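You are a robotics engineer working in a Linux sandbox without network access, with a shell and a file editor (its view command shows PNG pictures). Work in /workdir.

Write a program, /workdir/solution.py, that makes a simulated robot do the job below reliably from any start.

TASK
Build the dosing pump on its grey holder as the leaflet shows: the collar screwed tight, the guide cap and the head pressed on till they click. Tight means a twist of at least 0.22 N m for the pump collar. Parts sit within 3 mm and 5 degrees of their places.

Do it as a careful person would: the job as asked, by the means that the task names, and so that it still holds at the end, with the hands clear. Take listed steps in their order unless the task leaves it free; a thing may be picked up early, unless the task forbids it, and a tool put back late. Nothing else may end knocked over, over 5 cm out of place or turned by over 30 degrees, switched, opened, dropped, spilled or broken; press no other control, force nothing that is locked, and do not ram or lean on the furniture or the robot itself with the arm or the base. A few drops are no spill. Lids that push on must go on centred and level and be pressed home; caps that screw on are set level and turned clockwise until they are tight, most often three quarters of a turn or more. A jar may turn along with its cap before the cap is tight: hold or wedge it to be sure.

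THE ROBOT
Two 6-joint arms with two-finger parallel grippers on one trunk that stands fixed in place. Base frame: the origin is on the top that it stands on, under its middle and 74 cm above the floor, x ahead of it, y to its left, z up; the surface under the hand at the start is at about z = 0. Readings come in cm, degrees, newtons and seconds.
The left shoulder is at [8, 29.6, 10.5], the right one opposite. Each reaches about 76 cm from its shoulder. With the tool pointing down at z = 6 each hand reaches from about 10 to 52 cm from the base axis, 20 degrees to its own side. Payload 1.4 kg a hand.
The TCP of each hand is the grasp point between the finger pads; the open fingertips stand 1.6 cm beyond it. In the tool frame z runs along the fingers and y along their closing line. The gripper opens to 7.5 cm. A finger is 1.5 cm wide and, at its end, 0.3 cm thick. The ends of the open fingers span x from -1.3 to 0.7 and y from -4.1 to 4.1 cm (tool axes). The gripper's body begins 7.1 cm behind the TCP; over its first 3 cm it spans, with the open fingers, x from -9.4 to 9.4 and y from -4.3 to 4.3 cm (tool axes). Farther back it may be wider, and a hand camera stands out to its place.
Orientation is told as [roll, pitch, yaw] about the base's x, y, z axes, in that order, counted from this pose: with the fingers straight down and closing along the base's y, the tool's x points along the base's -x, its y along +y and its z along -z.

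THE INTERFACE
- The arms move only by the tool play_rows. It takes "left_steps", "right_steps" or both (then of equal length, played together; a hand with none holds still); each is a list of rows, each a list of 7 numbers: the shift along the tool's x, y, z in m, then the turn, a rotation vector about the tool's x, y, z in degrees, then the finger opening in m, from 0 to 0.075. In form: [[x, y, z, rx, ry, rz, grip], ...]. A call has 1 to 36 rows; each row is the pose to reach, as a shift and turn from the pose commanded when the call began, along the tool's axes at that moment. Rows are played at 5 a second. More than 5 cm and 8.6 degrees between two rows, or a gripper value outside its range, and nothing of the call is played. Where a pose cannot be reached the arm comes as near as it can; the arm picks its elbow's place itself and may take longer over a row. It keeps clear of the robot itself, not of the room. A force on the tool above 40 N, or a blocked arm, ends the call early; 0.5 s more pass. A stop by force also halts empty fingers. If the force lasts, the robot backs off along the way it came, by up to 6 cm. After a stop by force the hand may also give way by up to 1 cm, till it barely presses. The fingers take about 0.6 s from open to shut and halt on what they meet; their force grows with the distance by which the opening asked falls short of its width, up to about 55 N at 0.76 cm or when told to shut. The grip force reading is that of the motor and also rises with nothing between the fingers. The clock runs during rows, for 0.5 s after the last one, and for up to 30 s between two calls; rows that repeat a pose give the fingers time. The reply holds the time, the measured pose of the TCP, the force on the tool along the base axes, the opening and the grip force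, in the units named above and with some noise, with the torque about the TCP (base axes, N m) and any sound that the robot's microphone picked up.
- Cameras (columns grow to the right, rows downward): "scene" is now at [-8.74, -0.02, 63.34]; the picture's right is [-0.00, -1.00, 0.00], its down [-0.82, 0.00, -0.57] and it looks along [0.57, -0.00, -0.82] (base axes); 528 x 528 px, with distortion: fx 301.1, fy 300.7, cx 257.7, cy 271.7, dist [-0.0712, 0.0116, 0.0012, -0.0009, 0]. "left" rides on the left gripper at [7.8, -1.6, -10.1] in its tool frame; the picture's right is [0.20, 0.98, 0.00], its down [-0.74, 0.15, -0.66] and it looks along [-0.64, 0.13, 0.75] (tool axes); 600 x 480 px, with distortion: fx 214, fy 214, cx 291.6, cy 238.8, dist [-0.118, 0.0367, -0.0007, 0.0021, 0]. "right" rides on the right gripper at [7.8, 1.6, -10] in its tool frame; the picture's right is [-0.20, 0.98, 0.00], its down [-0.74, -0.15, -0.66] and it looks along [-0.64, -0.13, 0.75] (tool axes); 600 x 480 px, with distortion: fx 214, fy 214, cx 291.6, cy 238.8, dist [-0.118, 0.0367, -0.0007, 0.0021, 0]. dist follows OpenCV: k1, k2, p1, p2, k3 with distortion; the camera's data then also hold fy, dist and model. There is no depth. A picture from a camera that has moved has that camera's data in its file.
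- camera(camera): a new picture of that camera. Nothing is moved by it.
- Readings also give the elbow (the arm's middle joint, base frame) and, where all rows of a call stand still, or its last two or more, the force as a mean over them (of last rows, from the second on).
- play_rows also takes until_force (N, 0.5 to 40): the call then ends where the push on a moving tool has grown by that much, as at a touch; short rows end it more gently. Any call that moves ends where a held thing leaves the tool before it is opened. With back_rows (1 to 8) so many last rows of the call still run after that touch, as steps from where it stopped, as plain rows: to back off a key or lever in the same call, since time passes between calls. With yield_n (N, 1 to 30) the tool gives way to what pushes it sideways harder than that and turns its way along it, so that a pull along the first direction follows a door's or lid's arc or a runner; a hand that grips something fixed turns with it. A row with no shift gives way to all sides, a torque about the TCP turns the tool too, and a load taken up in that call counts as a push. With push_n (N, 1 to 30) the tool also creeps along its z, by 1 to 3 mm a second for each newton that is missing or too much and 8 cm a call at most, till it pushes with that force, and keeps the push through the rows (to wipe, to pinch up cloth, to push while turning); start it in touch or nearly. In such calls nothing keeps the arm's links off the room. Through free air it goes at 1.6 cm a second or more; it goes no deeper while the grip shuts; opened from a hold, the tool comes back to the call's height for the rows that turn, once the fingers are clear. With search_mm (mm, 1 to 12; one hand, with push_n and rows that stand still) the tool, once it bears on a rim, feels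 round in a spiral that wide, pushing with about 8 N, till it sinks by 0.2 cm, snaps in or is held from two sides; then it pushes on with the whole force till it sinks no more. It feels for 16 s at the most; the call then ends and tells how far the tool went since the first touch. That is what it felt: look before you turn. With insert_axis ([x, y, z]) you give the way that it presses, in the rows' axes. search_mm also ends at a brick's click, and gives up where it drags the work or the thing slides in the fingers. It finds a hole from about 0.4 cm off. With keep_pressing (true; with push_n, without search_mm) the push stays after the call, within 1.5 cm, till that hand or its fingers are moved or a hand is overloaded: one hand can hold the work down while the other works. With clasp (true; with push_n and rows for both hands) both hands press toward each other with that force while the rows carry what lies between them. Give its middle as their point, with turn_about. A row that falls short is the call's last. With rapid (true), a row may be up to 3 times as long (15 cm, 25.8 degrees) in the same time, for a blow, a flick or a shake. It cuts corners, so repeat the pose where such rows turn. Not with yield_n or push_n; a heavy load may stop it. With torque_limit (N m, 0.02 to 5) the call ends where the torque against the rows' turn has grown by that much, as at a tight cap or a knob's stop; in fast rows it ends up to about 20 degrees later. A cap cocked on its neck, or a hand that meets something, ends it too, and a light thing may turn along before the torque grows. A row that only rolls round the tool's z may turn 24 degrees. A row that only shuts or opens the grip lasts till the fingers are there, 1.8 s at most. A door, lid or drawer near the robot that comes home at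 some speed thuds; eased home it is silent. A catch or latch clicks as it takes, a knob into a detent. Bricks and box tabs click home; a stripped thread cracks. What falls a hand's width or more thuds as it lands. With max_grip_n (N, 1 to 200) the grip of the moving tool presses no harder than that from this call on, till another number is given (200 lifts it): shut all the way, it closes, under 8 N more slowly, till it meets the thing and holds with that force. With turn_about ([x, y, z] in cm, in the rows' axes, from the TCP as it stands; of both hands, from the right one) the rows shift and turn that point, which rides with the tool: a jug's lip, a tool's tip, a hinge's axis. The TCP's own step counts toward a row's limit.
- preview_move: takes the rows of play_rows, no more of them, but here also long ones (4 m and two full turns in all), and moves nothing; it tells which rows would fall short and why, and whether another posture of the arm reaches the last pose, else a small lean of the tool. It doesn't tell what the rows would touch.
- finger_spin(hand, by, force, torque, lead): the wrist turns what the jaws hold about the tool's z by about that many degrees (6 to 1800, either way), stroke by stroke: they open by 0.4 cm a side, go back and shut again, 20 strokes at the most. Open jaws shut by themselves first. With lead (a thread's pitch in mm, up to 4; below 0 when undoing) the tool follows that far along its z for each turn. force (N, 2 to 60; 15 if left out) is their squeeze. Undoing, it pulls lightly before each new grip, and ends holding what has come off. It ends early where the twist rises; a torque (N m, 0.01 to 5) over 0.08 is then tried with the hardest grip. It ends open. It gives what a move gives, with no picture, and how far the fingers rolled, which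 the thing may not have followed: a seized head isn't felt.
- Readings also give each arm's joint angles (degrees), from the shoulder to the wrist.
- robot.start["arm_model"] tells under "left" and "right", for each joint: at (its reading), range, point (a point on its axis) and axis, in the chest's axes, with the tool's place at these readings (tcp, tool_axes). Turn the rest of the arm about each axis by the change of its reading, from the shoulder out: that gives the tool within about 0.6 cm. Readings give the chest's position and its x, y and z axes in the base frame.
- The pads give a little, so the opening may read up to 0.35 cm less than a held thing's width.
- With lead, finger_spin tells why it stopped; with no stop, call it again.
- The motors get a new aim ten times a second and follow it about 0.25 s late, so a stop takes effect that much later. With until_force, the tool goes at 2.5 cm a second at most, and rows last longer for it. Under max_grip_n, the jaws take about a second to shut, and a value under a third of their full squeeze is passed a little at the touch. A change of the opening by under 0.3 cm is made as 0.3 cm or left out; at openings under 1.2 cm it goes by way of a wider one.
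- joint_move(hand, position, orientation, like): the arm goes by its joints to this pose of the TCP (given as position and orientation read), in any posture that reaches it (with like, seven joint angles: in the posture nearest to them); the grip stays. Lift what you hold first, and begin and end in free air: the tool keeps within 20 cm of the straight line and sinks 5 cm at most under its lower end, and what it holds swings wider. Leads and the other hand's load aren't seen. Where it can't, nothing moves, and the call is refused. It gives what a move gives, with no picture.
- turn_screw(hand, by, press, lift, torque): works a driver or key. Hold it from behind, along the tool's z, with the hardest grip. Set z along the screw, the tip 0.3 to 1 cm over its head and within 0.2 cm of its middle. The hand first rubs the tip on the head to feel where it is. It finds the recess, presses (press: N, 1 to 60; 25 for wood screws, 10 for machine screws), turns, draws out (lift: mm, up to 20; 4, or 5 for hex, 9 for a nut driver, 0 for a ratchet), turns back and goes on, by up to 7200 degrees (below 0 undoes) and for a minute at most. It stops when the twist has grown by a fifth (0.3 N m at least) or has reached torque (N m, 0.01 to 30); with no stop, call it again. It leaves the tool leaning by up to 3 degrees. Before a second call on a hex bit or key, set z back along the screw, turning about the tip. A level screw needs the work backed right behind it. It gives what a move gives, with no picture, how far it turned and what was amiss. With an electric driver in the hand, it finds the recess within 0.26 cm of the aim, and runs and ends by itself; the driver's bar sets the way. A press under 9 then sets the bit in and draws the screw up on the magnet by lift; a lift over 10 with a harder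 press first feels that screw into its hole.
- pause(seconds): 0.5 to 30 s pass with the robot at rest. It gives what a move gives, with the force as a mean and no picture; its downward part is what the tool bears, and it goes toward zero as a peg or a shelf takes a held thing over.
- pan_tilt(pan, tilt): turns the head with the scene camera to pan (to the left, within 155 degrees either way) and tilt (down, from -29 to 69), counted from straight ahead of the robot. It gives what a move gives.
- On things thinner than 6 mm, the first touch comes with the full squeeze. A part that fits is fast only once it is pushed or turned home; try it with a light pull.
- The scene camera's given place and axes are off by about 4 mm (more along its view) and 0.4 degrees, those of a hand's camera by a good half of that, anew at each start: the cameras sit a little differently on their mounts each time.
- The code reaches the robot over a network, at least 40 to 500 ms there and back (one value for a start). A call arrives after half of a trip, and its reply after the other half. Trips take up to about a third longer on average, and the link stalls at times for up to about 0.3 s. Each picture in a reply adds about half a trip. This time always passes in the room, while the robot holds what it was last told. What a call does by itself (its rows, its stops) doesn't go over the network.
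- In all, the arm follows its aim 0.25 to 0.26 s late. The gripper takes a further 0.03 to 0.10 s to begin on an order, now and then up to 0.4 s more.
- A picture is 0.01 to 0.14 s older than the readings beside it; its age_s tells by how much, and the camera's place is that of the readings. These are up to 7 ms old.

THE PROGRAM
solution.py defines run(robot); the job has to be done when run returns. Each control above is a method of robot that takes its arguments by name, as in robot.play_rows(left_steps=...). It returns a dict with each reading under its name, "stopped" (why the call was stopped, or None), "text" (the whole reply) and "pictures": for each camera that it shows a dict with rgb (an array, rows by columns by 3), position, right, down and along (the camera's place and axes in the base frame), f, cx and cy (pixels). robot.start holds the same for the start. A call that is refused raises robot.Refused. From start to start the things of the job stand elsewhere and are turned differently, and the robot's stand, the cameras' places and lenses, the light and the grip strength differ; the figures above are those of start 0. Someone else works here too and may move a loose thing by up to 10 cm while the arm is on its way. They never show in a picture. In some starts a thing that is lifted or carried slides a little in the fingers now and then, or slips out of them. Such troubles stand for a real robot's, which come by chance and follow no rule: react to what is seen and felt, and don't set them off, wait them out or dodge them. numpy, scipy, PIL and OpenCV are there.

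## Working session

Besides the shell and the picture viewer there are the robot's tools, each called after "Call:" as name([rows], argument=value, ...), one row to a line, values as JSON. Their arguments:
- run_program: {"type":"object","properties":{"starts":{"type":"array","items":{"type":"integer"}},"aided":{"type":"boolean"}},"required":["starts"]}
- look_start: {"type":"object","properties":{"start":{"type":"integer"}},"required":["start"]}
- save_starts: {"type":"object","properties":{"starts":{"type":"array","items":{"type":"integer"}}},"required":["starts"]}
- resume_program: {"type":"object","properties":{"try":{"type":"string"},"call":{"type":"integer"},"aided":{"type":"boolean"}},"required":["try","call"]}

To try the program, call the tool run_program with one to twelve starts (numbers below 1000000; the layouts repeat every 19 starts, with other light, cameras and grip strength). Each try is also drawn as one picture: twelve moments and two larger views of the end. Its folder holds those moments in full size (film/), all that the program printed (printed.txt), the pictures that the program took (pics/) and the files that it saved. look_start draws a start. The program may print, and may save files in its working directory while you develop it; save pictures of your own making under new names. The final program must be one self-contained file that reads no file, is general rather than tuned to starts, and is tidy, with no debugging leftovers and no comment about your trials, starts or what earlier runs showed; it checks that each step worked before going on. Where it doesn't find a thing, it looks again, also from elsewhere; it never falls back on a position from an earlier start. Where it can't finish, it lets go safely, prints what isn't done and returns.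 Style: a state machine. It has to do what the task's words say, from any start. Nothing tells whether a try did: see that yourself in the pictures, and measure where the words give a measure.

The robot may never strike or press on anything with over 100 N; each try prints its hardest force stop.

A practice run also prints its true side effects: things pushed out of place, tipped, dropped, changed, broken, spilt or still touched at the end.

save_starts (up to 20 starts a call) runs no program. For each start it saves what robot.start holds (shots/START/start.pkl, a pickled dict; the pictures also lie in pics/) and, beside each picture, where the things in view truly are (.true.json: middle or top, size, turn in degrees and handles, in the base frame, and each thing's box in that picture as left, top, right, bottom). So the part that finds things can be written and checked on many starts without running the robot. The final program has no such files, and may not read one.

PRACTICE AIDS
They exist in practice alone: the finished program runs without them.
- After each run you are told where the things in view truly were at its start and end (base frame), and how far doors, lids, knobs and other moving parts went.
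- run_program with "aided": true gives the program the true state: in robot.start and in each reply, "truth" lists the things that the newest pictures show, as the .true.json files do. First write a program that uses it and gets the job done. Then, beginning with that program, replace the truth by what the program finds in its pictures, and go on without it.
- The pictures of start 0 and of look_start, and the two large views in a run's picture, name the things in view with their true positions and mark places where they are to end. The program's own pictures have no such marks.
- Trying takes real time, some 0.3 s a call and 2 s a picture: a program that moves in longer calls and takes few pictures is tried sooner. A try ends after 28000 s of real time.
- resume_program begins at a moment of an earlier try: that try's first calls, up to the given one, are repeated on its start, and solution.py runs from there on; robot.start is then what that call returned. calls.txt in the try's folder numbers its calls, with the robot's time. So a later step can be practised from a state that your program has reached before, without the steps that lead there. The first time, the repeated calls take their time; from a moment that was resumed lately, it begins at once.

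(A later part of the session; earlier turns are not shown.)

```bash
cd /workdir; cat src/e_arms.py src/f_bench.py
```

```text
# ---------------------------------------------------------------- the arms

TABLE_POINTS = np.array(list(itertools.product(np.arange(10, 50, 1.5), np.arange(-32, 30, 1.5), [0.0])))


class Setback(Exception):
    """A step did not go as planned."""


class Link:
    """The robot and its newest readings."""

    def __init__(self, robot):
        self.robot, self.reading, self.clicked = robot, robot.start, False

    def call(self, control, **arguments):
        try:
            reply = getattr(self.robot, control)(**arguments)
        except self.robot.Refused as refusal:
            raise Setback(f"{control} was refused: {refusal}") from refusal
        if "left_position" in reply:
            self.reading = reply
        self.clicked |= any(line.startswith("heard") and ("snap" in line or "click" in line) for line in reply["text"].splitlines())
        return reply

    def view(self, camera):
        view = View(self.call("camera", camera=camera)["pictures"][camera], TABLE_POINTS)
        view.camera = camera
        return view


class Chain:
    """The joints of one arm as the robot's own model gives them."""

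    def __init__(self, model, chest):
        self.used = [i for i, (low, high) in enumerate(model["range"]) if high > low]
        self.zero, self.range = (np.array(model[key])[self.used] for key in ("at", "range"))
        self.points = np.array(model["point"])[self.used] + chest
        self.axes = unit(np.array(model["axis"])[self.used])
        self.end = Pose(np.add(model["tcp"], chest), squared_up(np.transpose(model["tool_axes"])))

    def frames(self, q):
        """The tool's pose, and a point and the axis of each joint."""
        link, points, axes = Pose(), [], []
        for angle, point, axis in zip(np.radians(q - self.zero), self.points, self.axes):
            points.append(link.to_world(point))
            axes.append(link.R @ axis)
            rotation = turn(axis * angle)
            link = link * Pose(point - rotation @ point, rotation)
        return link * self.end, np.array(points), np.array(axes)

    def tool(self, q):
        return self.frames(q)[0]

    def jacobian(self, q):
        tool, points, axes = self.frames(q)
        return tool, np.vstack([np.cross(axes, tool.p - points).T, axes.T])

    def solve(self, pose, seed=None):
        """Joint angles that give the pose, whatever their ranges; None if there are none."""
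        if seed is None:
            swing = bearing(pose.p - self.points[0]) - bearing(self.end.p - self.points[0])
            seed = self.zero + np.eye(6)[0] * self.axes[0, 2] * wrap(swing)
        q, weights = np.array(seed, float), np.array([1, 1, 1, 20, 20, 20.0])
        for _ in range(25):
            tool, jacobian = self.jacobian(q)
            miss, jacobian = tool.step_to(pose) * weights, jacobian * weights[:, None]
            if np.linalg.norm(miss) < 2e-3:
                return q
            step = np.linalg.solve(jacobian.T @ jacobian + 0.5 * np.eye(6), jacobian.T @ miss)
            q += np.degrees(step * min(1, 0.5 / np.abs(step).max()))
        return None


def eased(count):
    """Shares of a way, for so many rows, that begin and end gently."""
    t = np.arange(1, count + 1) / count
    return (t + t * t * (3 - 2 * t)) / 2


class Arm:
    """One arm with its camera. Poses are true ones, as far as pictures have corrected the readings."""

    FRICTION = np.array([0.33, 1.1, 0.9, 0.9, 0.45, 0.55])
    STIFFNESS = np.array([80.0, 80.0, 80.0, 10.0, 10.0, 10.0])
    WIDEST = 7.5

    def __init__(self, link, hand):
        self.link, self.hand = link, hand
        start = link.reading
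        self.chain = Chain(start["arm_model"][hand], start["chest position"])
        self.offsets, self.base_shift, self.drift = np.zeros(6), np.zeros(3), np.zeros(6)
        self.lead_up, self.lead_down = self.FRICTION.copy(), -self.FRICTION
        self.command, self.grip = self.read_pose, self.opening
        self.mount = self.command.inverse() * View(start["pictures"][hand], TABLE_POINTS).stated

    @property
    def read_pose(self):
        return Pose(self.link.reading[f"{self.hand}_position"], tool_axes(*self.link.reading[f"{self.hand}_orientation"]))

    @property
    def opening(self):
        return self.link.reading[f"{self.hand}_opening"]

    @property
    def q(self):
        return self.chain.solve(self.read_pose, np.array(self.link.reading[f"{self.hand}_joint angles"])[self.chain.used])

    @property
    def pose(self):
        return self.pose_at(self.q)

    def pose_at(self, q):
        return self.chain.tool(q + self.offsets).shifted(self.base_shift).stepped(self.drift)

    def joints_for(self, pose, seed=None, margin=2.5):
        """The joint readings at a pose, or None if it is out of reach."""
        q = self.chain.solve(pose.stepped(-self.drift).shifted(-self.base_shift), seed)
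        if q is None:
            return None
        q -= self.offsets
        return q if (np.abs(q - self.chain.range.mean(1)) < np.ptp(self.chain.range, axis=1) / 2 - margin).all() else None

    def reaches(self, pose, rise):
        """Whether the tool gets to a pose, and to some way above it, with room to spare."""
        postures = (self.joints_for(pose.shifted(UP * z), margin=4.0) for z in (0, rise))
        return all(q is not None and self.own_room(q) > 0 for q in postures)

    def own_room(self, q):
        """How far the open hand is from where the robot stops it for its own base and upper arm."""
        tool, (base, shoulder, elbow, *_), _ = self.chain.frames(q)
        return min(cKDTree(np.linspace(a, b, 12)).query(tool.to_world(OPEN_HAND))[0].min() - keep
                   for a, b, keep in ((base * [1, 1, 0], base + 4 * UP, 8.2), (shoulder, elbow, 6.0)))

    def heading_to(self, point):
        return bearing(point - self.chain.points[0])

    def look(self):
        view = self.link.view(self.hand)
        view.joints, view.pose = self.q, self.pose * self.mount
        view.fingers = Fingers(view, self.mount, self.opening)
        return view

    def trust(self, view):
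        """Take over where a fitted picture says that the hand is."""
        self.drift = np.zeros(6)
        self.drift = self.pose_at(view.joints).step_to(view.pose * self.mount.inverse())

    def find_mount(self):
        """Find how the camera sits on the hand, from the fingers in its picture."""
        view = self.look()
        view.pose, view.hidden[int(0.6 * view.size[1]):] = self.mount, 1
        fingers = Body("fingers", Pose(), finger_solids(self.opening))
        shifts = {(view, fingers): Outline(view, [fingers]).best_shift(view, 12)}
        fit([view], [fingers], [Prior(view, self.mount, 0.3, 0.25)], (4, 3, 2, 2), shifts)
        self.mount = view.pose

    def calibrate(self, views, landmark):
        """Find the joints' offsets from pictures that were fitted to a landmark."""
        def misses(x):
            self.offsets, self.base_shift = x[:6], x[6:]
            rows = [x / np.r_[np.full(6, 3.0), 0.5, 0.5, 0.15]]
            for view in views:
                error = self.pose_at(view.joints) * self.mount * view.pose.inverse()
                rows += [(error.to_world(landmark) - landmark) / 0.12, np.degrees(turn_vector(error.R)) / 0.35]
            return np.concatenate(rows)

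        self.drift = np.zeros(6)
        return np.abs(misses(least_squares(misses, np.zeros(9), loss="soft_l1", diff_step=1e-3, x_scale=1.0).x)).max()

    def anchor(self):
        """Command the pose that is read. Rows count from the command, which a stop leaves unknown."""
        self.command, reading = self.read_pose, self.link.reading
        self.link.call("joint_move", hand=self.hand, position=reading[f"{self.hand}_position"],
                       orientation=reading[f"{self.hand}_orientation"], like=reading[f"{self.hand}_joint angles"])

    def play(self, aims, **options):
        """Play rows through the aims, which are poses as the robot reads them."""
        for first in range(0, len(aims), 36):
            chunk = aims[first:first + 36]
            steps = [self.command.inverse() * aim for aim in chunk]
            rows = [np.r_[s.p / 100, np.degrees(turn_vector(s.R)), self.grip / 100].tolist() for s in steps]
            reply = self.link.call("play_rows", **{f"{self.hand}_steps": rows}, **options)
            if reply["stopped"] or "out of reach" in reply["text"]:
                self.anchor()
                if not reply["stopped"] and np.linalg.norm(self.command.p - chunk[-1].p) > 2.0:
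                    raise Setback(f"the {self.hand} arm fell short")
                break
            self.command = chunk[-1]
        return reply

    def follow(self, path, hold=2, load=None, **options):
        """Move through joint readings, each command leading its joint by what friction takes.

        load is a force, in newtons, that the tool is to put on what it touches at the end.
        """
        here, way, aims = self.q, np.zeros(6), []
        lag = np.clip(self.chain.solve(self.command, here) - here, -1.7 * self.FRICTION, 1.7 * self.FRICTION)
        stuck = np.where(np.abs(path[-1] - here) < 0.8, lag, 0)
        up, down = np.maximum(self.lead_up, stuck), np.minimum(self.lead_down, stuck)
        for q in path:
            moved = np.abs(q - here) > 0.1
            way, here = np.where(moved, np.sign(q - here), way), np.where(moved, q, here)
            aims.append(here + np.select([way > 0, way < 0], [up, down], 0.5 * lag))
        if load is not None:
            aims.append(aims[-1] + np.degrees(self.chain.jacobian(here)[1][:3].T @ load / 100 / self.STIFFNESS))
        reply = self.play(self._spaced(aims) + [self.chain.tool(aims[-1])] * hold, **options)
        if load is None and not options and not reply["stopped"]:
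            self._learn(way, aims[-1] - self.q)
        return reply

    def _spaced(self, aims):
        poses, last = [], self.chain.solve(self.command, self.q)
        for q in aims:
            step = self.chain.tool(last).step_to(self.chain.tool(q))
            count = int(max(np.linalg.norm(step[:3]) / 4.6, np.degrees(np.linalg.norm(step[3:])) / 8.0)) + 1
            poses += [self.chain.tool(last + (q - last) * (i + 1) / count) for i in range(count)]
            last = q
        return poses

    def _learn(self, way, lag):
        usual = np.clip(lag * way, 0.2 * self.FRICTION, 2 * self.FRICTION) * way
        self.lead_up += np.where(way > 0, 0.5 * (usual - self.lead_up), 0)
        self.lead_down += np.where(way < 0, 0.5 * (usual - self.lead_down), 0)

    def line(self, goal, pace):
        """Joint readings along the straight way to a pose, pace cm apart."""
        start, q, path = self.pose, self.q, []
        step = start.step_to(goal)
        length = max(np.linalg.norm(step[:3]), np.degrees(np.linalg.norm(step[3:])) / 4)
        for share in eased(int(length / pace) + 2):
            q = self.joints_for(start.stepped(step * share), q, margin=1.2)
            if q is None:
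                raise Setback(f"the {self.hand} hand cannot reach {np.round(goal.p)}")
            path.append(q)
        return path

    def slide(self, goal, pace=1.5, **options):
        return self.follow(self.line(goal, pace), **options)

    def nudge(self, point, goal, axes, joints, **options):
        """Bring a point of the tool frame to a goal, along some base axes and by some joints alone."""
        q, here = self.q, self.pose.to_world(point)
        _, pivots, directions = self.chain.frames(q + self.offsets)
        levers = np.cross(directions, here - pivots).T[np.ix_(axes, joints)]
        step = np.zeros(6)
        step[joints] = np.degrees(np.linalg.pinv(levers) @ (goal - here)[axes])
        return self.follow([q + step * share for share in eased(int(np.abs(step).max() / 0.5) + 1)], **options)

    def trim(self, point, goal):
        """Take out what friction has left of a sideways miss, with the wrist, whose levers are short."""
        for _ in range(4):
            if np.linalg.norm((self.pose.to_world(point) - goal)[:2]) > 0.055:
                self.nudge(point, goal, [0, 1], [3, 4, 5])

    def set_grip(self, opening, force=None):
        self.grip = float(np.clip(opening, 0.0, self.WIDEST))
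        return self.play([self.command] * 2, **({"max_grip_n": force} if force else {}))


# ---------------------------------------------------------------- the bench and ways across it

# Cuts across a finger up to its heel, and the gripper's body with its camera, in the tool frame.
FINGER_ROOM = np.array(FINGER[:4] + [(-6.0, -9.2, 0.9, 2.3), (-7.1, -9.4, 0.9, 2.3)])[::-1]
LINK_RADIUS = 4.5
BODY_POINTS = np.array(list(itertools.product(np.linspace(-9.4, 9.4, 11), np.linspace(-4.3, 4.3, 6), (-7.1, -10, -13))))


def hand_points(opening):
    points = []
    for z in np.linspace(1.6, -7.1, 12):
        far, near, thickness = (np.interp(z, FINGER_ROOM[:, 0], FINGER_ROOM[:, i]) for i in (1, 2, 3))
        across = np.linspace(far, near, int(near - far) + 2)
        points += [(x, side * (opening / 2 + y), z) for x in across for side in (-1, 1) for y in (0, thickness)]
    return np.vstack([points, BODY_POINTS])


OPEN_HAND = hand_points(7.5)


class Post:
    """An upright obstacle: a rectangle with rounded corners, from the table up to a height."""

    def __init__(self, centre, top, radius=0.0, half=(0.0, 0.0), yaw=0.0):
        self.frame, self.top = Pose(np.r_[centre[:2], 0.0], about_z(yaw)), top
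        self.radius, self.half = radius, np.array(half)

    def distance(self, points):
        local = self.frame.to_local(points)
        out = np.abs(local[..., :2]) - self.half
        side = np.linalg.norm(np.maximum(out, 0), axis=-1) + np.minimum(out.max(-1), 0) - self.radius
        above = local[..., 2] - self.top
        return np.where((side > 0) & (above > 0), np.hypot(side, above), np.maximum(side, above))


class Wall:
    """A body of one convex solid, as an obstacle."""

    def __init__(self, body):
        self.pose, self.planes = body.pose, body.solids[0].planes

    def distance(self, points):
        return (self.pose.to_local(points) @ self.planes[:, :3].T + self.planes[:, 3]).max(-1)


def link_points(arm, q):
    """Points along the middle of an arm's links."""
    joints = arm.chain.frames(q)[1]
    return np.vstack([np.linspace(a, b, 6) for a, b in zip(joints[1:], joints[2:])])


def arm_clouds(arm):
    """Clouds of points whose convex outlines cover an arm in a picture."""
    ball = unit(np.array([p for p in itertools.product((-1, 0, 1), repeat=3) if any(p)])) * (LINK_RADIUS + 1)
    joints, points = arm.chain.frames(arm.q)[1], hand_points(arm.opening)
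    fingers, body = np.split(points, [-len(BODY_POINTS)])
    camera = np.vstack([arm.mount.p + 0.6 * ball, body])
    plate = joints[0] * [1, 1, 0] + list(itertools.product((-5, 5), (-11, 11), (0, 1)))
    return [np.vstack([a + ball, b + ball]) for a, b in zip(joints, joints[1:])] + [plate] + [
        arm.pose.to_world(cloud) for cloud in (fingers[fingers[:, 1] < 0], fingers[fingers[:, 1] > 0], camera)]


class OtherArm:
    """An arm that stands still, as an obstacle."""

    def __init__(self, arm, q):
        self.hand = cKDTree(arm.pose_at(q).to_world(hand_points(arm.opening)))
        self.links = cKDTree(link_points(arm, q))

    def distance(self, points):
        return np.minimum(self.hand.query(points)[0] - 1.0, self.links.query(points)[0] - LINK_RADIUS)


def posts_of(body):
    """Posts that enclose a body, one for each of its solids."""
    posts = []
    for solid in body.solids:
        frame = body.pose * solid.frame
        if isinstance(solid, Hull):
            low, high = solid.corners.min(0), solid.corners.max(0)
            posts.append(Post(frame.to_world((low + high) / 2), frame.p[2] + high[2], 0, (high - low)[:2] / 2, frame.yaw))
        elif isinstance(solid, Ball):
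            posts.append(Post(frame.p, frame.p[2] + solid.radius, solid.radius))
        else:
            radius, length = solid.a.max(0)
            a, b = frame.to_world([UP * solid.a[:, 1].min(), UP * length])
            top = max(a[2], b[2]) + radius * np.sin(np.radians(frame.tilt))
            posts.append(Post((a + b) / 2, top, radius, (np.linalg.norm((b - a)[:2]) / 2, 0), bearing(b - a)))
    return posts


MAST = [Post((0, 0), 70.0, 3.0), Post((0, 0), 3.5, 0.0, (6.0, 6.0))]
PLATES = [Post((6, y), 0.5, 0.0, (7.5, 12.0)) for y in (-30, 30)]
MAST_CLOUD = np.array(list(itertools.product((-6, 6), (-6, 6), (0, 10))))


class Bench:
    """What stands where."""

    def __init__(self):
        self.holder = self.tray = self.leaflet = None
        self.built, self.loose, self.strangers = [], {}, []

    @property
    def fixed(self):
        return [body for body in (self.holder, self.tray) if body] + self.built

    def _posts(self, bodies):
        return [post for body in bodies + ([Body("bar", self.tray.pose)] if self.tray else []) for post in posts_of(body)]

    def _surroundings(self):
        return self.strangers + ([Wall(self.leaflet)] if self.leaflet else []) + MAST

    def obstacles(self, without=None):
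        return self._posts(self.fixed + [body for body in self.loose.values() if body.name != without]) + self._surroundings()

    def places(self, radius, bodies=()):
        """The bench's spots, raised onto the boards, and at which of them a thing has room besides some bodies."""
        spots, free = SPOTS.copy(), np.ones(SPOTS.shape[:2], bool)
        for post in self._posts(self.fixed):
            if post.top < 2:
                over = post.distance(SPOTS - 9 * UP) < radius - 0.9
                spots[over, 2] = np.maximum(spots[over, 2], post.top)
        tall = [post for post in self._posts(self.fixed) if post.top >= 2]
        for obstacle in tall + [post for body in bodies for post in posts_of(body)] + self._surroundings() + PLATES:
            free &= obstacle.distance(SPOTS + 0.2 * UP) > radius - 0.5
        return spots, free


def clearance(points, obstacles):
    return min((obstacle.distance(points).min() for obstacle in obstacles), default=np.inf)


def sweep(arm, start, end):
    """Joint readings along the direct way between two postures."""
    step = arm.pose_at(start).step_to(arm.pose_at(end))
    rows = max(np.linalg.norm(step[:3]) / 3.0, np.degrees(np.linalg.norm(step[3:])) / 5.5, np.abs(end - start).max() / 7)
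    return [start + (end - start) * share for share in eased(int(rows) + 2)]


def raised(arm, pose, height):
    """The posture above a pose at some height, leaning the tool as far as that takes."""
    heading = bearing(-pose.R[:, 0])
    spot = np.r_[pose.p[:2], max(height, pose.p[2])]
    radial = arm.heading_to(spot)
    for axes in [pose.R] + [leaning(h, lean) for h in (heading, radial) for lean in (20, 28, 36, 44)]:
        q = arm.joints_for(Pose(spot, axes), margin=4.0)
        if q is not None:
            return q
    return None


def route(arm, goal, points, obstacles):
    """The simplest way to a pose on which the given points of the tool frame keep clear."""
    end = arm.joints_for(goal)
    if end is None:
        raise Setback(f"the {arm.hand} hand cannot reach {np.round(goal.p)}")

    def room(path):
        cloud = np.array([arm.pose_at(q).to_world(points) for q in path])
        links = np.array([link_points(arm, q) for q in path])
        return min(clearance(cloud, obstacles), cloud[..., 2].min(), clearance(links, obstacles) - LINK_RADIUS,
                   2.0 + min(map(arm.own_room, path)))

    wanted = min(2.5, 0.8 * room([arm.q, end]))
    ways = []
    for height in (0, 12, 16, 20, 24):
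        up, over = raised(arm, arm.pose, height), raised(arm, goal, height)
        for stops in ([up], [over], [up, over]) if height else ([],):
            if all(q is not None for q in stops):
                stops = [arm.q] + stops + [end]
                path = [q for a, b in zip(stops, stops[1:]) if np.abs(b - a).max() > 0.5 for q in sweep(arm, a, b)]
                path = path or [end]
                ways.append((room(path), path))
                if ways[-1][0] >= wanted:
                    return path
    return max(ways, key=lambda way: way[0])[1]
```

```bash
cd /workdir; cat src/g_plan.py; sed -n 1,250p src/h_job.py
```

```text
# ---------------------------------------------------------------- the steps and their grasps

class Step(NamedTuple):
    part: str
    width: float    # across the place where the fingers take it
    tip: float      # height of the fingertips over its foot
    squeeze: float  # newtons
    over: float     # height of its foot when it is just clear of what is built so far
    entry: float    # ... when it has to be well centred
    seat: float     # ... to which it is lowered
    rest: float     # ... when it is in place; 0 if it drops out of sight
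    aside: float = 0.0  # from its axis to the wall by which it is taken


STEPS = [
    Step("gasket", 0.6, -0.2, 12, 8.1, 8.1, 8.0, 8.0, aside=2.15),
    Step("barrel", 3.52, 7.3, 25, 8.3, 8.3, 1.76, 1.8),
    Step("ball", 1.6, 0.25, 15, 10.1, 10.1, 10.1, 0),
    Step("cage", 2.95, 0.95, 15, 10.1, 10.1, 9.35, 0),
    Step("spring", 2.6, 1.7, 10, 10.1, 10.1, 8.7, 0),
    Step("piston", 1.3, 5.4, 25, 10.1, 10.1, 8.2, 7.85),
    Step("collar", 5.68, 0.75, 25, 15.7, 8.7, 7.55, 7.7),
    Step("cap", 4.2, 0.3, 40, 15.7, 14.5, 9.3, 9.3),
    Step("head", 3.96, 1.3, 40, 15.7, 15.6, 14.2, 13.95),
]
PINCH = np.array([0.05, 0.0, 1.15])
TIP_CORNERS = np.array([(x, 0.0, z) for z, far, near, _ in FINGER[:2] for x in (far, near)])
LOOK_HEIGHT = 4.5
LOOKOUTS = ((65, 18, 18), (30, 18, 18), (20, 29, 24), (-5, 20, 18))  # inwards of straight ahead, reach, lean
SPOUT_YAW = -90.0
PATIENCE = 6
SCREW_LEAN, STROKE, THREAD_PITCH = 15.0, 85.0, 0.38
TIGHT = 0.22  # N m


class Grasp(NamedTuple):
    arm: Arm
    heading: float
    lean: float
    opening: float
    aside: float

    def pose(self, step, foot):
        """The tool's pose with its fingers at an upright part."""
        axes = leaning(self.heading, self.lean)
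        overhang = -((TIP_CORNERS - PINCH) @ axes[2]).min()
        return Pose(foot + UP * (step.tip + overhang) - axes @ (PINCH + [0, self.aside, 0]), axes)


def grasps(arms, step, body, obstacles, failed):
    """The grasps that reach a standing part and keep clear of the rest, the best first; unlike ones that failed."""
    foot, middle = body.pose.p, body.pose.p + UP * max(step.tip, 0.8)
    near = [obstacle for obstacle in obstacles if obstacle.distance(foot[None])[0] < 20]
    openings = {min(step.width + spare, Arm.WIDEST) for spare in (2.2, 1.4, 0.8)}
    swept = {opening: np.vstack([hand_points(step.width), hand_points(opening)]) for opening in openings}
    options = [Grasp(arm, arm.heading_to(foot) + swing, *rest) for arm, swing, *rest in itertools.product(
        arms, range(-105, 106, 15), range(2, 43, 5), openings, {step.aside, -step.aside})]

    def effort(grasp):
        reach = np.linalg.norm((foot - grasp.arm.chain.points[0])[:2])
        swing = abs(grasp.heading - grasp.arm.heading_to(foot))
        tried = sum(other.arm is grasp.arm and abs(other.heading - grasp.heading) < 25 for other in failed)
        return swing / 60 + abs(grasp.lean - 20) / 15 + max(reach - 32, 0) / 10 - grasp.opening / 2 + 0.8 * tried

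    if step.part == "head":
        options = [grasp for grasp in options if abs(abs(wrap(body.pose.yaw - grasp.heading)) - 90) > 42 and effort(grasp) < -1]
    queue = sorted((effort(grasp), i, False) for i, grasp in enumerate(options))
    while queue:
        cost, i, rated = heapq.heappop(queue)
        grasp = options[i]
        tool = grasp.pose(step, foot)
        if not rated:
            points = tool.to_world(swept[grasp.opening])
            room = min(clearance(points, near), points[-len(BODY_POINTS):, 2].min())
            if room > 0.1:
                sight = middle + np.arange(1.5, 10, 0.5)[:, None] * unit(tool.to_world(grasp.arm.mount.p) - middle)
                hidden = np.clip(0.8 - clearance(sight, near), 0, 1)
                heapq.heappush(queue, (cost + 3 * max(1.5 - room, 0) ** 2 + 3 * hidden, i, True))
        elif grasp.arm.reaches(tool, LOOK_HEIGHT):
            if clearance(link_points(grasp.arm, grasp.arm.joints_for(tool)), obstacles) > LINK_RADIUS:
                yield grasp


# ---------------------------------------------------------------- the job

class Job:
    """The state machine. Each state is a method that returns the next one."""

    def __init__(self, robot):
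        self.link = Link(robot)
        self.arms = [Arm(self.link, hand) for hand in ("left", "right")]
        self.bench = Bench()
        self.todo = list(STEPS)
        self.grasp = self.held = self.in_hand = None
        self.landing, self.refuted, self.setbacks, self.calibrated = None, [], 0, False
        self.failed, self.free_twists = [], []

    @property
    def step(self):
        return self.todo[0]

    @property
    def arm(self):
        return self.grasp.arm

    @property
    def watcher(self):
        return next(arm for arm in self.arms if arm is not self.arm)

    @property
    def gripping(self):
        return self.arm.grip == 0 and -0.45 < self.arm.opening - self.step.width < 0.3

    def on_axis(self, height):
        return np.r_[self.bench.holder.pose.p[:2], height]

    # -- moves that several states use

    def travel(self, arm, goal):
        points = hand_points(max(arm.opening, arm.grip))
        if self.held and arm is self.arm:
            points = np.vstack([points, self.in_hand.to_world(surface_points(self.held.solids))])
        other = next(a for a in self.arms if a is not arm)
        if np.linalg.norm(goal.p - arm.pose.p) > 8:
            arm.drift = np.zeros(6)
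        reply = arm.follow(route(arm, goal, points, self.bench.obstacles() + [OtherArm(other, other.q)]))
        if reply["stopped"]:
            raise Setback(f"the {arm.hand} arm was stopped: {reply['stopped']}")

    def park(self, arm, outwards=15.0):
        shoulder = arm.chain.points[0] * [1, 1, 0]
        heading = outwards * np.sign(shoulder[1])
        goal = Pose(shoulder + about_z(heading) @ [18, 0, 24], leaning(heading, 30))
        if np.linalg.norm(arm.pose.p - goal.p) > 3:
            self.travel(arm, goal)

    def face_holder(self, arm, back, height, lean, aside=0.0):
        heading = arm.heading_to(self.bench.holder.pose.p)
        spot = self.on_axis(height) + about_z(heading) @ [-back, aside, 0]
        self.travel(arm, Pose(spot, leaning(arm.heading_to(spot), lean)))

    def sight_holder(self, arm, span):
        view = arm.look()
        bodies = self.bench.fixed + [view.fingers]
        shift = Outline(view, bodies).best_shift(view, span)
        shifts = {(view, body): shift for body in self.bench.fixed}
        support = fit([view], bodies, [Prior(view, view.pose, 1.5, 3.0)], (8, 6, 4, 3, 2, 2), shifts)
        return view, support[view, self.bench.holder][0]

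    def measure_held(self, settled=True):
        """Where the held part is, from both hands' pictures. A settled one keeps its place unless it has slid."""
        if not self.gripping:
            raise Setback("it has slipped out")
        views = [self.arm.look(), self.watcher.look()]
        fingers = [view.fingers for view in views]
        priors = [Prior(view, view.pose, 0.3, 0.5) for view in views]
        fit(views, self.bench.fixed + fingers, priors, (5, 3, 2))
        camera, poses, tries = self.arm.mount.inverse(), [view.pose for view in views], []
        bodies = self.bench.fixed + [self.held] + fingers
        kept = (0.15, (2, 2), 0, 0.06) if settled else (0.4, (3, 2, 2), 0, 0.06)
        for slack, spans, reach, bonus in (kept, (1.0, (6, 4, 3, 2, 2), 0, 0.0), (2.5, (4, 3, 2, 2), 18, -0.05)):
            if reach and max(tries)[0] > 0.72:
                break
            for view, pose in zip(views, poses):
                view.pose = pose
            self.held.pose = views[0].pose * camera * self.in_hand
            shifts = {(view, self.held): Outline(view, bodies).of(bodies.index(self.held)).best_shift(view, reach)
                      for view in views if reach}
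            grip = Prior(self.held, camera * self.in_hand, slack * np.array([0.25, 0.1, 0.4]),
                         slack * np.array([1.0, 4.0, 4.0]), camera.R, views[0], self.in_hand.to_local(PINCH))
            support = fit(views, bodies, priors + [grip], spans, shifts)
            shares = [support[view, self.held][0] for view in views]
            tries.append((np.mean(shares) + bonus, shares, slack, self.held.pose, [view.pose for view in views]))
        _, shares, _, self.held.pose, poses = max(tries)
        for arm, view, pose in zip((self.arm, self.watcher), views, poses):
            view.pose = pose
            arm.trust(view)
        self.in_hand = self.arm.pose.inverse() * self.held.pose
        return shares

    def tool_for(self, foot):
        """The tool's pose that stands the held part upright with its foot at a point."""
        part = self.arm.pose * self.in_hand
        upright = turn(np.cross(part.R[:, 2], UP)) @ part.R
        if self.step.part == "head":
            upright = about_z(self.bench.holder.pose.yaw + SPOUT_YAW)
        return Pose(foot, upright) * self.in_hand.inverse()

    def pump_poses(self, grasp, body):
        """The tool's poses over the pump and at the seat, if this grasp reaches them."""
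        heading = grasp.arm.heading_to(self.bench.holder.pose.p)
        if self.step.part == "head":
            heading = grasp.heading + self.bench.holder.pose.yaw + SPOUT_YAW - body.pose.yaw
        turned = grasp._replace(heading=heading)
        poses = [turned.pose(self.step, self.on_axis(z)) for z in (self.step.over + 2.5, self.step.seat)]
        return poses if all(grasp.arm.joints_for(pose, margin=4.0) is not None for pose in poses) else None

    def direct_grasp(self, body):
        """The best grasp with which a part goes straight onto the pump, if there is one."""
        options = grasps(self.arms, self.step, body, self.bench.obstacles(body.name), self.failed)
        return next((grasp for grasp in options if self.pump_poses(grasp, body)), None)

    def relay(self, body):
        """A grasp, and a pose in which to put the part down where a direct grasp takes it."""
        obstacles = self.bench.obstacles(body.name)
        spots, free = self.bench.places(9.0, [other for other in self.bench.loose.values() if other is not body])
        spots = spots[free & (spots[..., 2] == 0)]
        for grasp in itertools.islice(grasps(self.arms, self.step, body, obstacles, self.failed), 0, 40, 8):
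            arm, plans = grasp.arm, []
            spot = spots[np.linalg.norm(spots - arm.chain.points[0] * [1, 0.65, 0] - [24, 0, 0], axis=1).argmin()]
            for swing in range(-90, 91, 30):
                turned = grasp._replace(heading=arm.heading_to(spot) + swing)
                landed = Body(body.name, Pose(spot, about_z(body.pose.yaw + turned.heading - grasp.heading)))
                second = arm.reaches(turned.pose(self.step, spot), LOOK_HEIGHT) and self.direct_grasp(landed)
                if second:
                    plans.append((abs(second.heading - second.arm.heading_to(spot)) + 0.7 * abs(swing), landed.pose))
            if plans:
                return grasp, min(plans, key=lambda plan: plan[0])[1]
        raise Setback("no grasp reaches it")

    def foreground(self, view):
        """What a view shows besides the robot and the things that are fixed."""
        clouds, boards = [MAST_CLOUD], []
        for arm in self.arms:
            clouds += view.fingers.clouds if view.camera == arm.hand else arm_clouds(arm)
        for body in self.bench.fixed:
            for solid, cloud in zip(body.solids, body.clouds):
                (boards if solid.paint == "wood" else clouds).append(cloud)
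        return Foreground(view, clouds, boards, self.bench.leaflet.clouds if self.bench.leaflet else [])

    def scan(self, grounds):
        """Place the loose parts by the scene's view, which comes first, and by all views where that leaves doubt."""
        bench, seen = self.bench, []

        def search(name):
            spots, free = bench.places(radius_of(name), seen)
            for part, spot in self.refuted:
                free &= (part != name) | (np.linalg.norm((spots - spot)[..., :2], axis=-1) > 1.5)
            sighting = Sighting(0.0, None) if name == "barrel" else locate(grounds[:1], name, spots, free)
            return locate(grounds, name, spots, free) if sighting.score < SURE and len(grounds) > 1 else sighting

        bench.strangers = []
        for names in (COLOURED, PLAIN):
            sightings = {step.part: search(step.part) for step in self.todo if step.part in names}
            while sightings:
                score, body = sightings.pop(max(sightings, key=lambda name: sightings[name].score))
                if score < (LIKELY if len(grounds) > 1 else SURE):
                    break
                bench.loose[body.name], body.score = body, score
                seen.append(body)
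                for ground in grounds:
                    ground.close(body)
                for name, (_, rival) in sightings.items():
                    if rival and np.linalg.norm(rival.pose.p - body.pose.p) < 7:
                        sightings[name] = search(name)
            if names is COLOURED:
                strangers = [ground.close_strangers() for ground in grounds][0]
                bench.strangers = [Post(centre, top, radius) for centre, radius, top in strangers]

    # -- the machine

    def run(self):
        state = self.start
        while state:
            state = self.advance(state)

    def advance(self, state):
        try:
            return state()
        except Setback as setback:
            print(f"{state.__name__} ({self.step.part if self.todo else 'end'}): {setback}")
            self.setbacks += 1
            return self.recover if self.setbacks <= PATIENCE else None

    # -- states

    def start(self):
        for arm in self.arms:
            arm.anchor()
            self.park(arm, outwards=0.0)
            self.park(arm)
        return self.survey

    def survey(self):
        bench, view = self.bench, self.link.view("scene")
        bench.holder = bench.tray = None
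        bench.leaflet = find_leaflet(view)
        ground, bodies = self.foreground(view), []
        for name in ("holder", "tray"):
            score, body = locate([ground], name, SPOTS, True)
            if score < 0.6:
                raise Setback(f"the {name} is not to be seen")
            ground.close(body)
            bodies.append(body)
        fit([view], bodies, [Prior(body, body.pose, (1, 1, 0.01), (0.01, 0.01, 3)) for body in bodies], (4, 3, 2, 2))
        bench.holder, bench.tray = bodies
        self.scan([self.foreground(view)])
        return self.calibrate

    def calibrate(self):
        grounds = [self.foreground(self.link.view("scene"))]
        for arm in self.arms:
            arm.find_mount()
            views = []
            for place in ((14, 20, 22), (5, 18, 16, 8), (3, 13, 10), (5, 18, 22, -8)):
                self.face_holder(arm, *place)
                view, share = self.sight_holder(arm, 12 if views else 44)
                if share > 0.45:
                    views.append(view)
                    grounds.append(self.foreground(view))
                    arm.calibrate(views, self.on_axis(3.0))
            self.park(arm)
            if len(views) < 3:
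                raise Setback(f"the {arm.hand} camera does not find the holder")
        self.scan(grounds)
        self.calibrated = True
        return self.find

    def find(self):
        for arm in self.arms:
            self.park(arm)
        self.scan([self.foreground(self.link.view("scene"))])
        return self.approach if self.step.part in self.bench.loose else self.look_around

    def look_around(self):
        grounds = [self.foreground(self.link.view("scene"))]
        for arm in self.arms:
            shoulder = arm.chain.points[0] * [1, 1, 0]
            for inwards, reach, lean in LOOKOUTS:
                heading = -inwards * np.sign(shoulder[1])
                self.travel(arm, Pose(shoulder + about_z(heading) @ [reach, 0, 19], leaning(heading, lean)))
```

```bash
cd /workdir; sed -n 250,510p src/h_job.py
```

```text
                self.travel(arm, Pose(shoulder + about_z(heading) @ [reach, 0, 19], leaning(heading, lean)))
                view, share = self.sight_holder(arm, 12)
                if share < 0.45:
                    view.pose = arm.pose * arm.mount
                grounds.append(self.foreground(view))
            self.park(arm)
        self.scan(grounds)
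        if self.step.part not in self.bench.loose:
            self.refuted.clear()
            raise Setback("it is nowhere to be seen")
        return self.approach

    def approach(self):
        body = self.bench.loose[self.step.part]
        self.grasp, self.landing = self.direct_grasp(body), None
        if self.grasp is None:
            self.grasp, self.landing = self.relay(body)
        self.park(self.watcher)
        self.arm.grip = self.grasp.opening
        self.travel(self.arm, self.grasp.pose(self.step, body.pose.p).shifted(UP * LOOK_HEIGHT))
        return self.pick

    def sight_part(self, body, span):
        """Fit a standing part and its neighbours to the hand's picture. Returns the share of its outline found."""
        view = self.arm.look()
        group = [other for other in self.bench.loose.values() if np.linalg.norm(other.pose.p - body.pose.p) < 6]
        shift = Outline(view, group + [view.fingers]).best_shift(view, span)
        priors = [Prior(view, view.pose, (0.3, 0.3, 0.15), 0.35)]
        priors += [Prior(b, self.stand if b is body else b.pose, (1.5, 1.5, 0.02), (0.1, 0.1, 15)) for b in group]
        support = fit([view], self.bench.fixed + group + [view.fingers], priors, (4, 3, 2, 2), {(view, b): shift for b in group})
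        self.arm.trust(view)
        return support[view, body][0]

    def pick(self):
        arm, body = self.arm, self.bench.loose[self.step.part]
        self.stand = body.pose
        for height, span in ((2.0, 24), (0.7, 8), (0.0, 6)):
            if self.sight_part(body, span) < 0.3 or np.linalg.norm(body.pose.p - self.stand.p) > 2.5:
                self.refuted.append((body.name, self.stand.p))
                del self.bench.loose[body.name]
                raise Setback("it is not where it was seen")
            goal = self.grasp.pose(self.step, body.pose.p).shifted(UP * height)
            arm.slide(goal, 0.8)
        if np.linalg.norm((arm.pose.p - goal.p)[:2]) > 0.12:
            arm.trim(np.zeros(3), goal.p)
        self.sight_part(body, 4)
        self.in_hand = arm.pose.inverse() * body.pose
        self.in_hand.p[1] += self.grasp.aside - self.in_hand.to_world(UP * self.step.tip)[1]
        arm.set_grip(0, self.step.squeeze)
        arm.slide(arm.pose.shifted(UP * LOOK_HEIGHT))
        del self.bench.loose[body.name]
        if not self.gripping:
            raise Setback("the fingers have not got it")
        self.held = body
        return self.put_down if self.landing else self.carry

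    def put_down(self):
        arm = self.arm
        goal = self.landing * self.in_hand.inverse()
        self.travel(arm, goal.shifted(UP * LOOK_HEIGHT))
        arm.slide(goal.shifted(-0.15 * UP), 0.5)
        arm.set_grip(self.step.width + 1.5)
        arm.slide(arm.pose.shifted(UP * LOOK_HEIGHT))
        self.held = None
        return self.find

    def carry(self):
        self.travel(self.arm, self.pump_poses(self.grasp, self.held)[0])
        self.face_holder(self.watcher, 15, max(self.step.over + 7, 17), 18)
        return self.align

    def align(self):
        arm = self.arm
        self.link.clicked = False
        self.measure_held(settled=False)
        mouth = self.sight_stem()[0] if self.step.part in ("cap", "head") else self.on_axis(0)
        for height in sorted({self.step.over + 1.3, min(self.step.over, self.step.entry + 2) + 1.3, self.step.entry + 0.45})[::-1]:
            arm.slide(self.tool_for(np.r_[mouth[:2], height]), 0.5)
            self.measure_held()
        for _ in range(3):
            if np.linalg.norm((self.held.pose.p - mouth)[:2]) > 0.06:
                arm.trim(self.in_hand.p, mouth)
                self.measure_held()
        if np.linalg.norm((self.held.pose.p - mouth)[:2]) > 0.3:
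            raise Setback("it does not come over the middle")
        return self.insert

    def sight_stem(self):
        """Where the top of the piston's stem is, which has some play, and the share of its outline found."""
        piston = next(body for body in self.bench.built if body.name == "piston")
        piston.pose = Pose(self.on_axis(7.85))
        views = [arm.look() for arm in self.arms]
        bodies = self.bench.fixed + ([self.held] if self.held else []) + [view.fingers for view in views]
        shifts = {}
        for view in views:
            outline = Outline(view, bodies, 1.5).of(bodies.index(piston))
            outline.keep(outline.points[:, 2] > 15)
            if len(outline.uv) > 4:
                shifts[view, piston] = outline.best_shift(view, 10)
        support = fit(views, bodies, [Prior(piston, piston.pose, (0.03, 0.03, 0.25), (3, 3, 1), pivot=UP)], (2, 2), shifts)
        return piston.pose.to_world(UP * STEM), max(support[view, piston][0] for view in views)

    def insert(self):
        arm, step = self.arm, self.step
        arm.nudge(self.in_hand.p, self.on_axis(max(step.entry - 0.5, step.seat)), [2], [1])
        self.measure_held()
        for height in sorted({max(step.entry - 2.0, step.seat), step.seat})[::-1]:
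            for slack in (0.15, 0.45):
                if self.held.pose.p[2] > height + slack:
                    arm.slide(self.tool_for(self.on_axis(height)), 0.4)
                    self.measure_held()
            if self.held.pose.p[2] > height + 0.65 and not (step.part in ("cap", "head") and height == step.seat):
                raise Setback("it does not go down")
        return self.press if step.part in ("cap", "head") else self.let_go

    def press(self):
        arm = self.arm
        arm.set_grip(0, 200)
        for force in range(4, 37, 3):
            if not self.link.clicked:
                goal = self.tool_for(self.on_axis((arm.pose * self.in_hand).p[2]))
                arm.follow(arm.line(goal, 1.0)[-1:], hold=3, load=-UP * force)
        arm.follow([arm.q])
        if not self.link.clicked:
            raise Setback("it does not click")
        self.measure_held()
        for _ in range(2):
            if self.step.part == "head" and abs(wrap(self.held.pose.yaw - self.bench.holder.pose.yaw - SPOUT_YAW)) > 2.0:
                arm.slide(self.tool_for(self.on_axis(self.step.rest)), 0.3)
                self.measure_held()
        return self.let_go

    def let_go(self):
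        arm = self.arm
        arm.set_grip(self.step.width + 1.2)
        arm.slide(arm.pose.shifted(UP * 3.0))
        self.held = None
        return self.check if self.step.rest else self.peek

    def peek(self):
        arm = self.arm
        self.park(self.watcher)
        for swing, lean in itertools.product((0, 30, -30, 60, -60), (12, 16, 20)):
            heading = arm.heading_to(self.on_axis(0)) + swing
            eye = self.on_axis(21.5) - about_z(heading) @ [0.17 * lean, 0, 0]
            goal = Pose(eye, leaning(heading, lean)) * Pose(-arm.mount.p)
            if arm.reaches(goal, 0):
                self.travel(arm, goal)
                self.peeked = self.sight_holder(arm, 10)
                break
        return self.done

    def check(self):
        step = self.step
        body = Body(step.part, Pose(self.on_axis(step.rest), about_z(self.bench.holder.pose.yaw + SPOUT_YAW)))
        views = [self.arm.look(), self.watcher.look()]
        fingers = [view.fingers for view in views]
        priors = [Prior(view, view.pose, 0.3, 0.5) for view in views]
        fit(views, self.bench.fixed + [body] + fingers, priors + [Prior(body, body.pose, 0.3, (3, 3, 5))], (5, 4, 3, 2, 2))
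        self.bench.built.append(body)
        if step.part == "piston":
            self.sight_stem()
        return self.screw if step.part == "collar" else self.done

    def done(self):
        self.todo.pop(0)
        self.setbacks, self.failed, self.grasp = 0, [], None
        return self.find if self.todo else self.finish

    def collar_pose(self, swing, sunk=0.0):
        heading = self.arm.heading_to(self.on_axis(0)) + swing
        foot = self.on_axis(self.bench.built[-1].pose.p[2] - sunk)
        return self.grasp._replace(heading=heading, lean=SCREW_LEAN).pose(self.step, foot)

    @property
    def swing(self):
        return wrap(bearing(-self.arm.pose.R[:, 0]) - self.arm.heading_to(self.on_axis(0)))

    def stroke(self, end, pace, lead=0.0, **options):
        """Turn the hand about the pump's axis, sinking by lead for each turn."""
        arm, start, path = self.arm, self.swing, [self.arm.q]
        for swing in np.linspace(start, end, int(abs(end - start) / pace) + 2)[1:]:
            path.append(arm.joints_for(self.collar_pose(swing, lead * (start - swing) / 360), path[-1], margin=0))
            if path[-1] is None:
                raise Setback("the wrist does not get round the collar")
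        return arm.follow(path[1:], **options)

    @property
    def twist(self):
        return self.link.reading[f"{self.arm.hand}_ft_torque"][2]

    def take_collar(self, swing):
        """Open the hand, turn it back and grip the collar anew, lightly enough to spare the thread."""
        arm, collar = self.arm, self.bench.built[-1]
        arm.set_grip(7.2)
        arm.slide(self.collar_pose(self.swing))
        self.stroke(swing, 7.0)
        view = arm.look()
        priors = [Prior(view, view.pose, 0.3, 0.5), Prior(collar, collar.pose, (0.1, 0.1, 0.5), (2, 2, 1))]
        fit([view], self.bench.fixed + [view.fingers], priors, (5, 3, 2, 2))
        arm.trust(view)
        arm.slide(self.collar_pose(swing), 0.5)
        arm.set_grip(0, 14)

    def screw(self):
        self.park(self.watcher)
        if len(self.free_twists) > 9:
            raise Setback("it does not get tight")
        self.take_collar(STROKE)
        if self.stroke(-STROKE, 5.5, THREAD_PITCH, torque_limit=0.3)["stopped"]:
            return self.tighten
        self.free_twists.append(self.twist)
        return self.screw

    def tighten(self):
        """Turn on in small steps till the twist, less the wrist's own friction, is well past what is asked."""
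        wanted = TIGHT + 0.13 + np.median(self.free_twists or [0.1])
        self.take_collar(30.0)
        aim = self.swing
        for squeeze in (14, 19, 24):
            self.arm.set_grip(0, squeeze)
            for _ in range(8):
                aim -= 1.3
                self.stroke(aim, 5.0, hold=3)
                if self.twist > wanted:
                    self.arm.follow([self.arm.q])
                    self.arm.set_grip(7.2)
                    self.arm.slide(self.arm.pose.shifted(UP * 3.0))
                    return self.done
        self.free_twists.append(min(self.twist, 0.15))
        return self.screw

    def finish(self):
        for arm in self.arms:
            self.park(arm)

    def recover(self):
        if not self.calibrated:
            return self.start
        if self.bench.built and self.bench.built[-1].name == self.step.part == "collar":
            return self.screw
        if self.held and self.gripping:
            self.arm.slide(self.arm.pose.shifted(UP * 3.0))
            return self.put_down if self.landing else self.carry
        self.held = None
        if self.grasp:
            self.failed.append(self.grasp)
            self.arm.set_grip(max(self.grasp.opening, self.arm.opening))
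            if self.arm.pose.p[2] < 7:
                self.arm.slide(self.arm.pose.shifted(UP * 3.0))
        return self.find


def run(robot):
    Job(robot).run()
```

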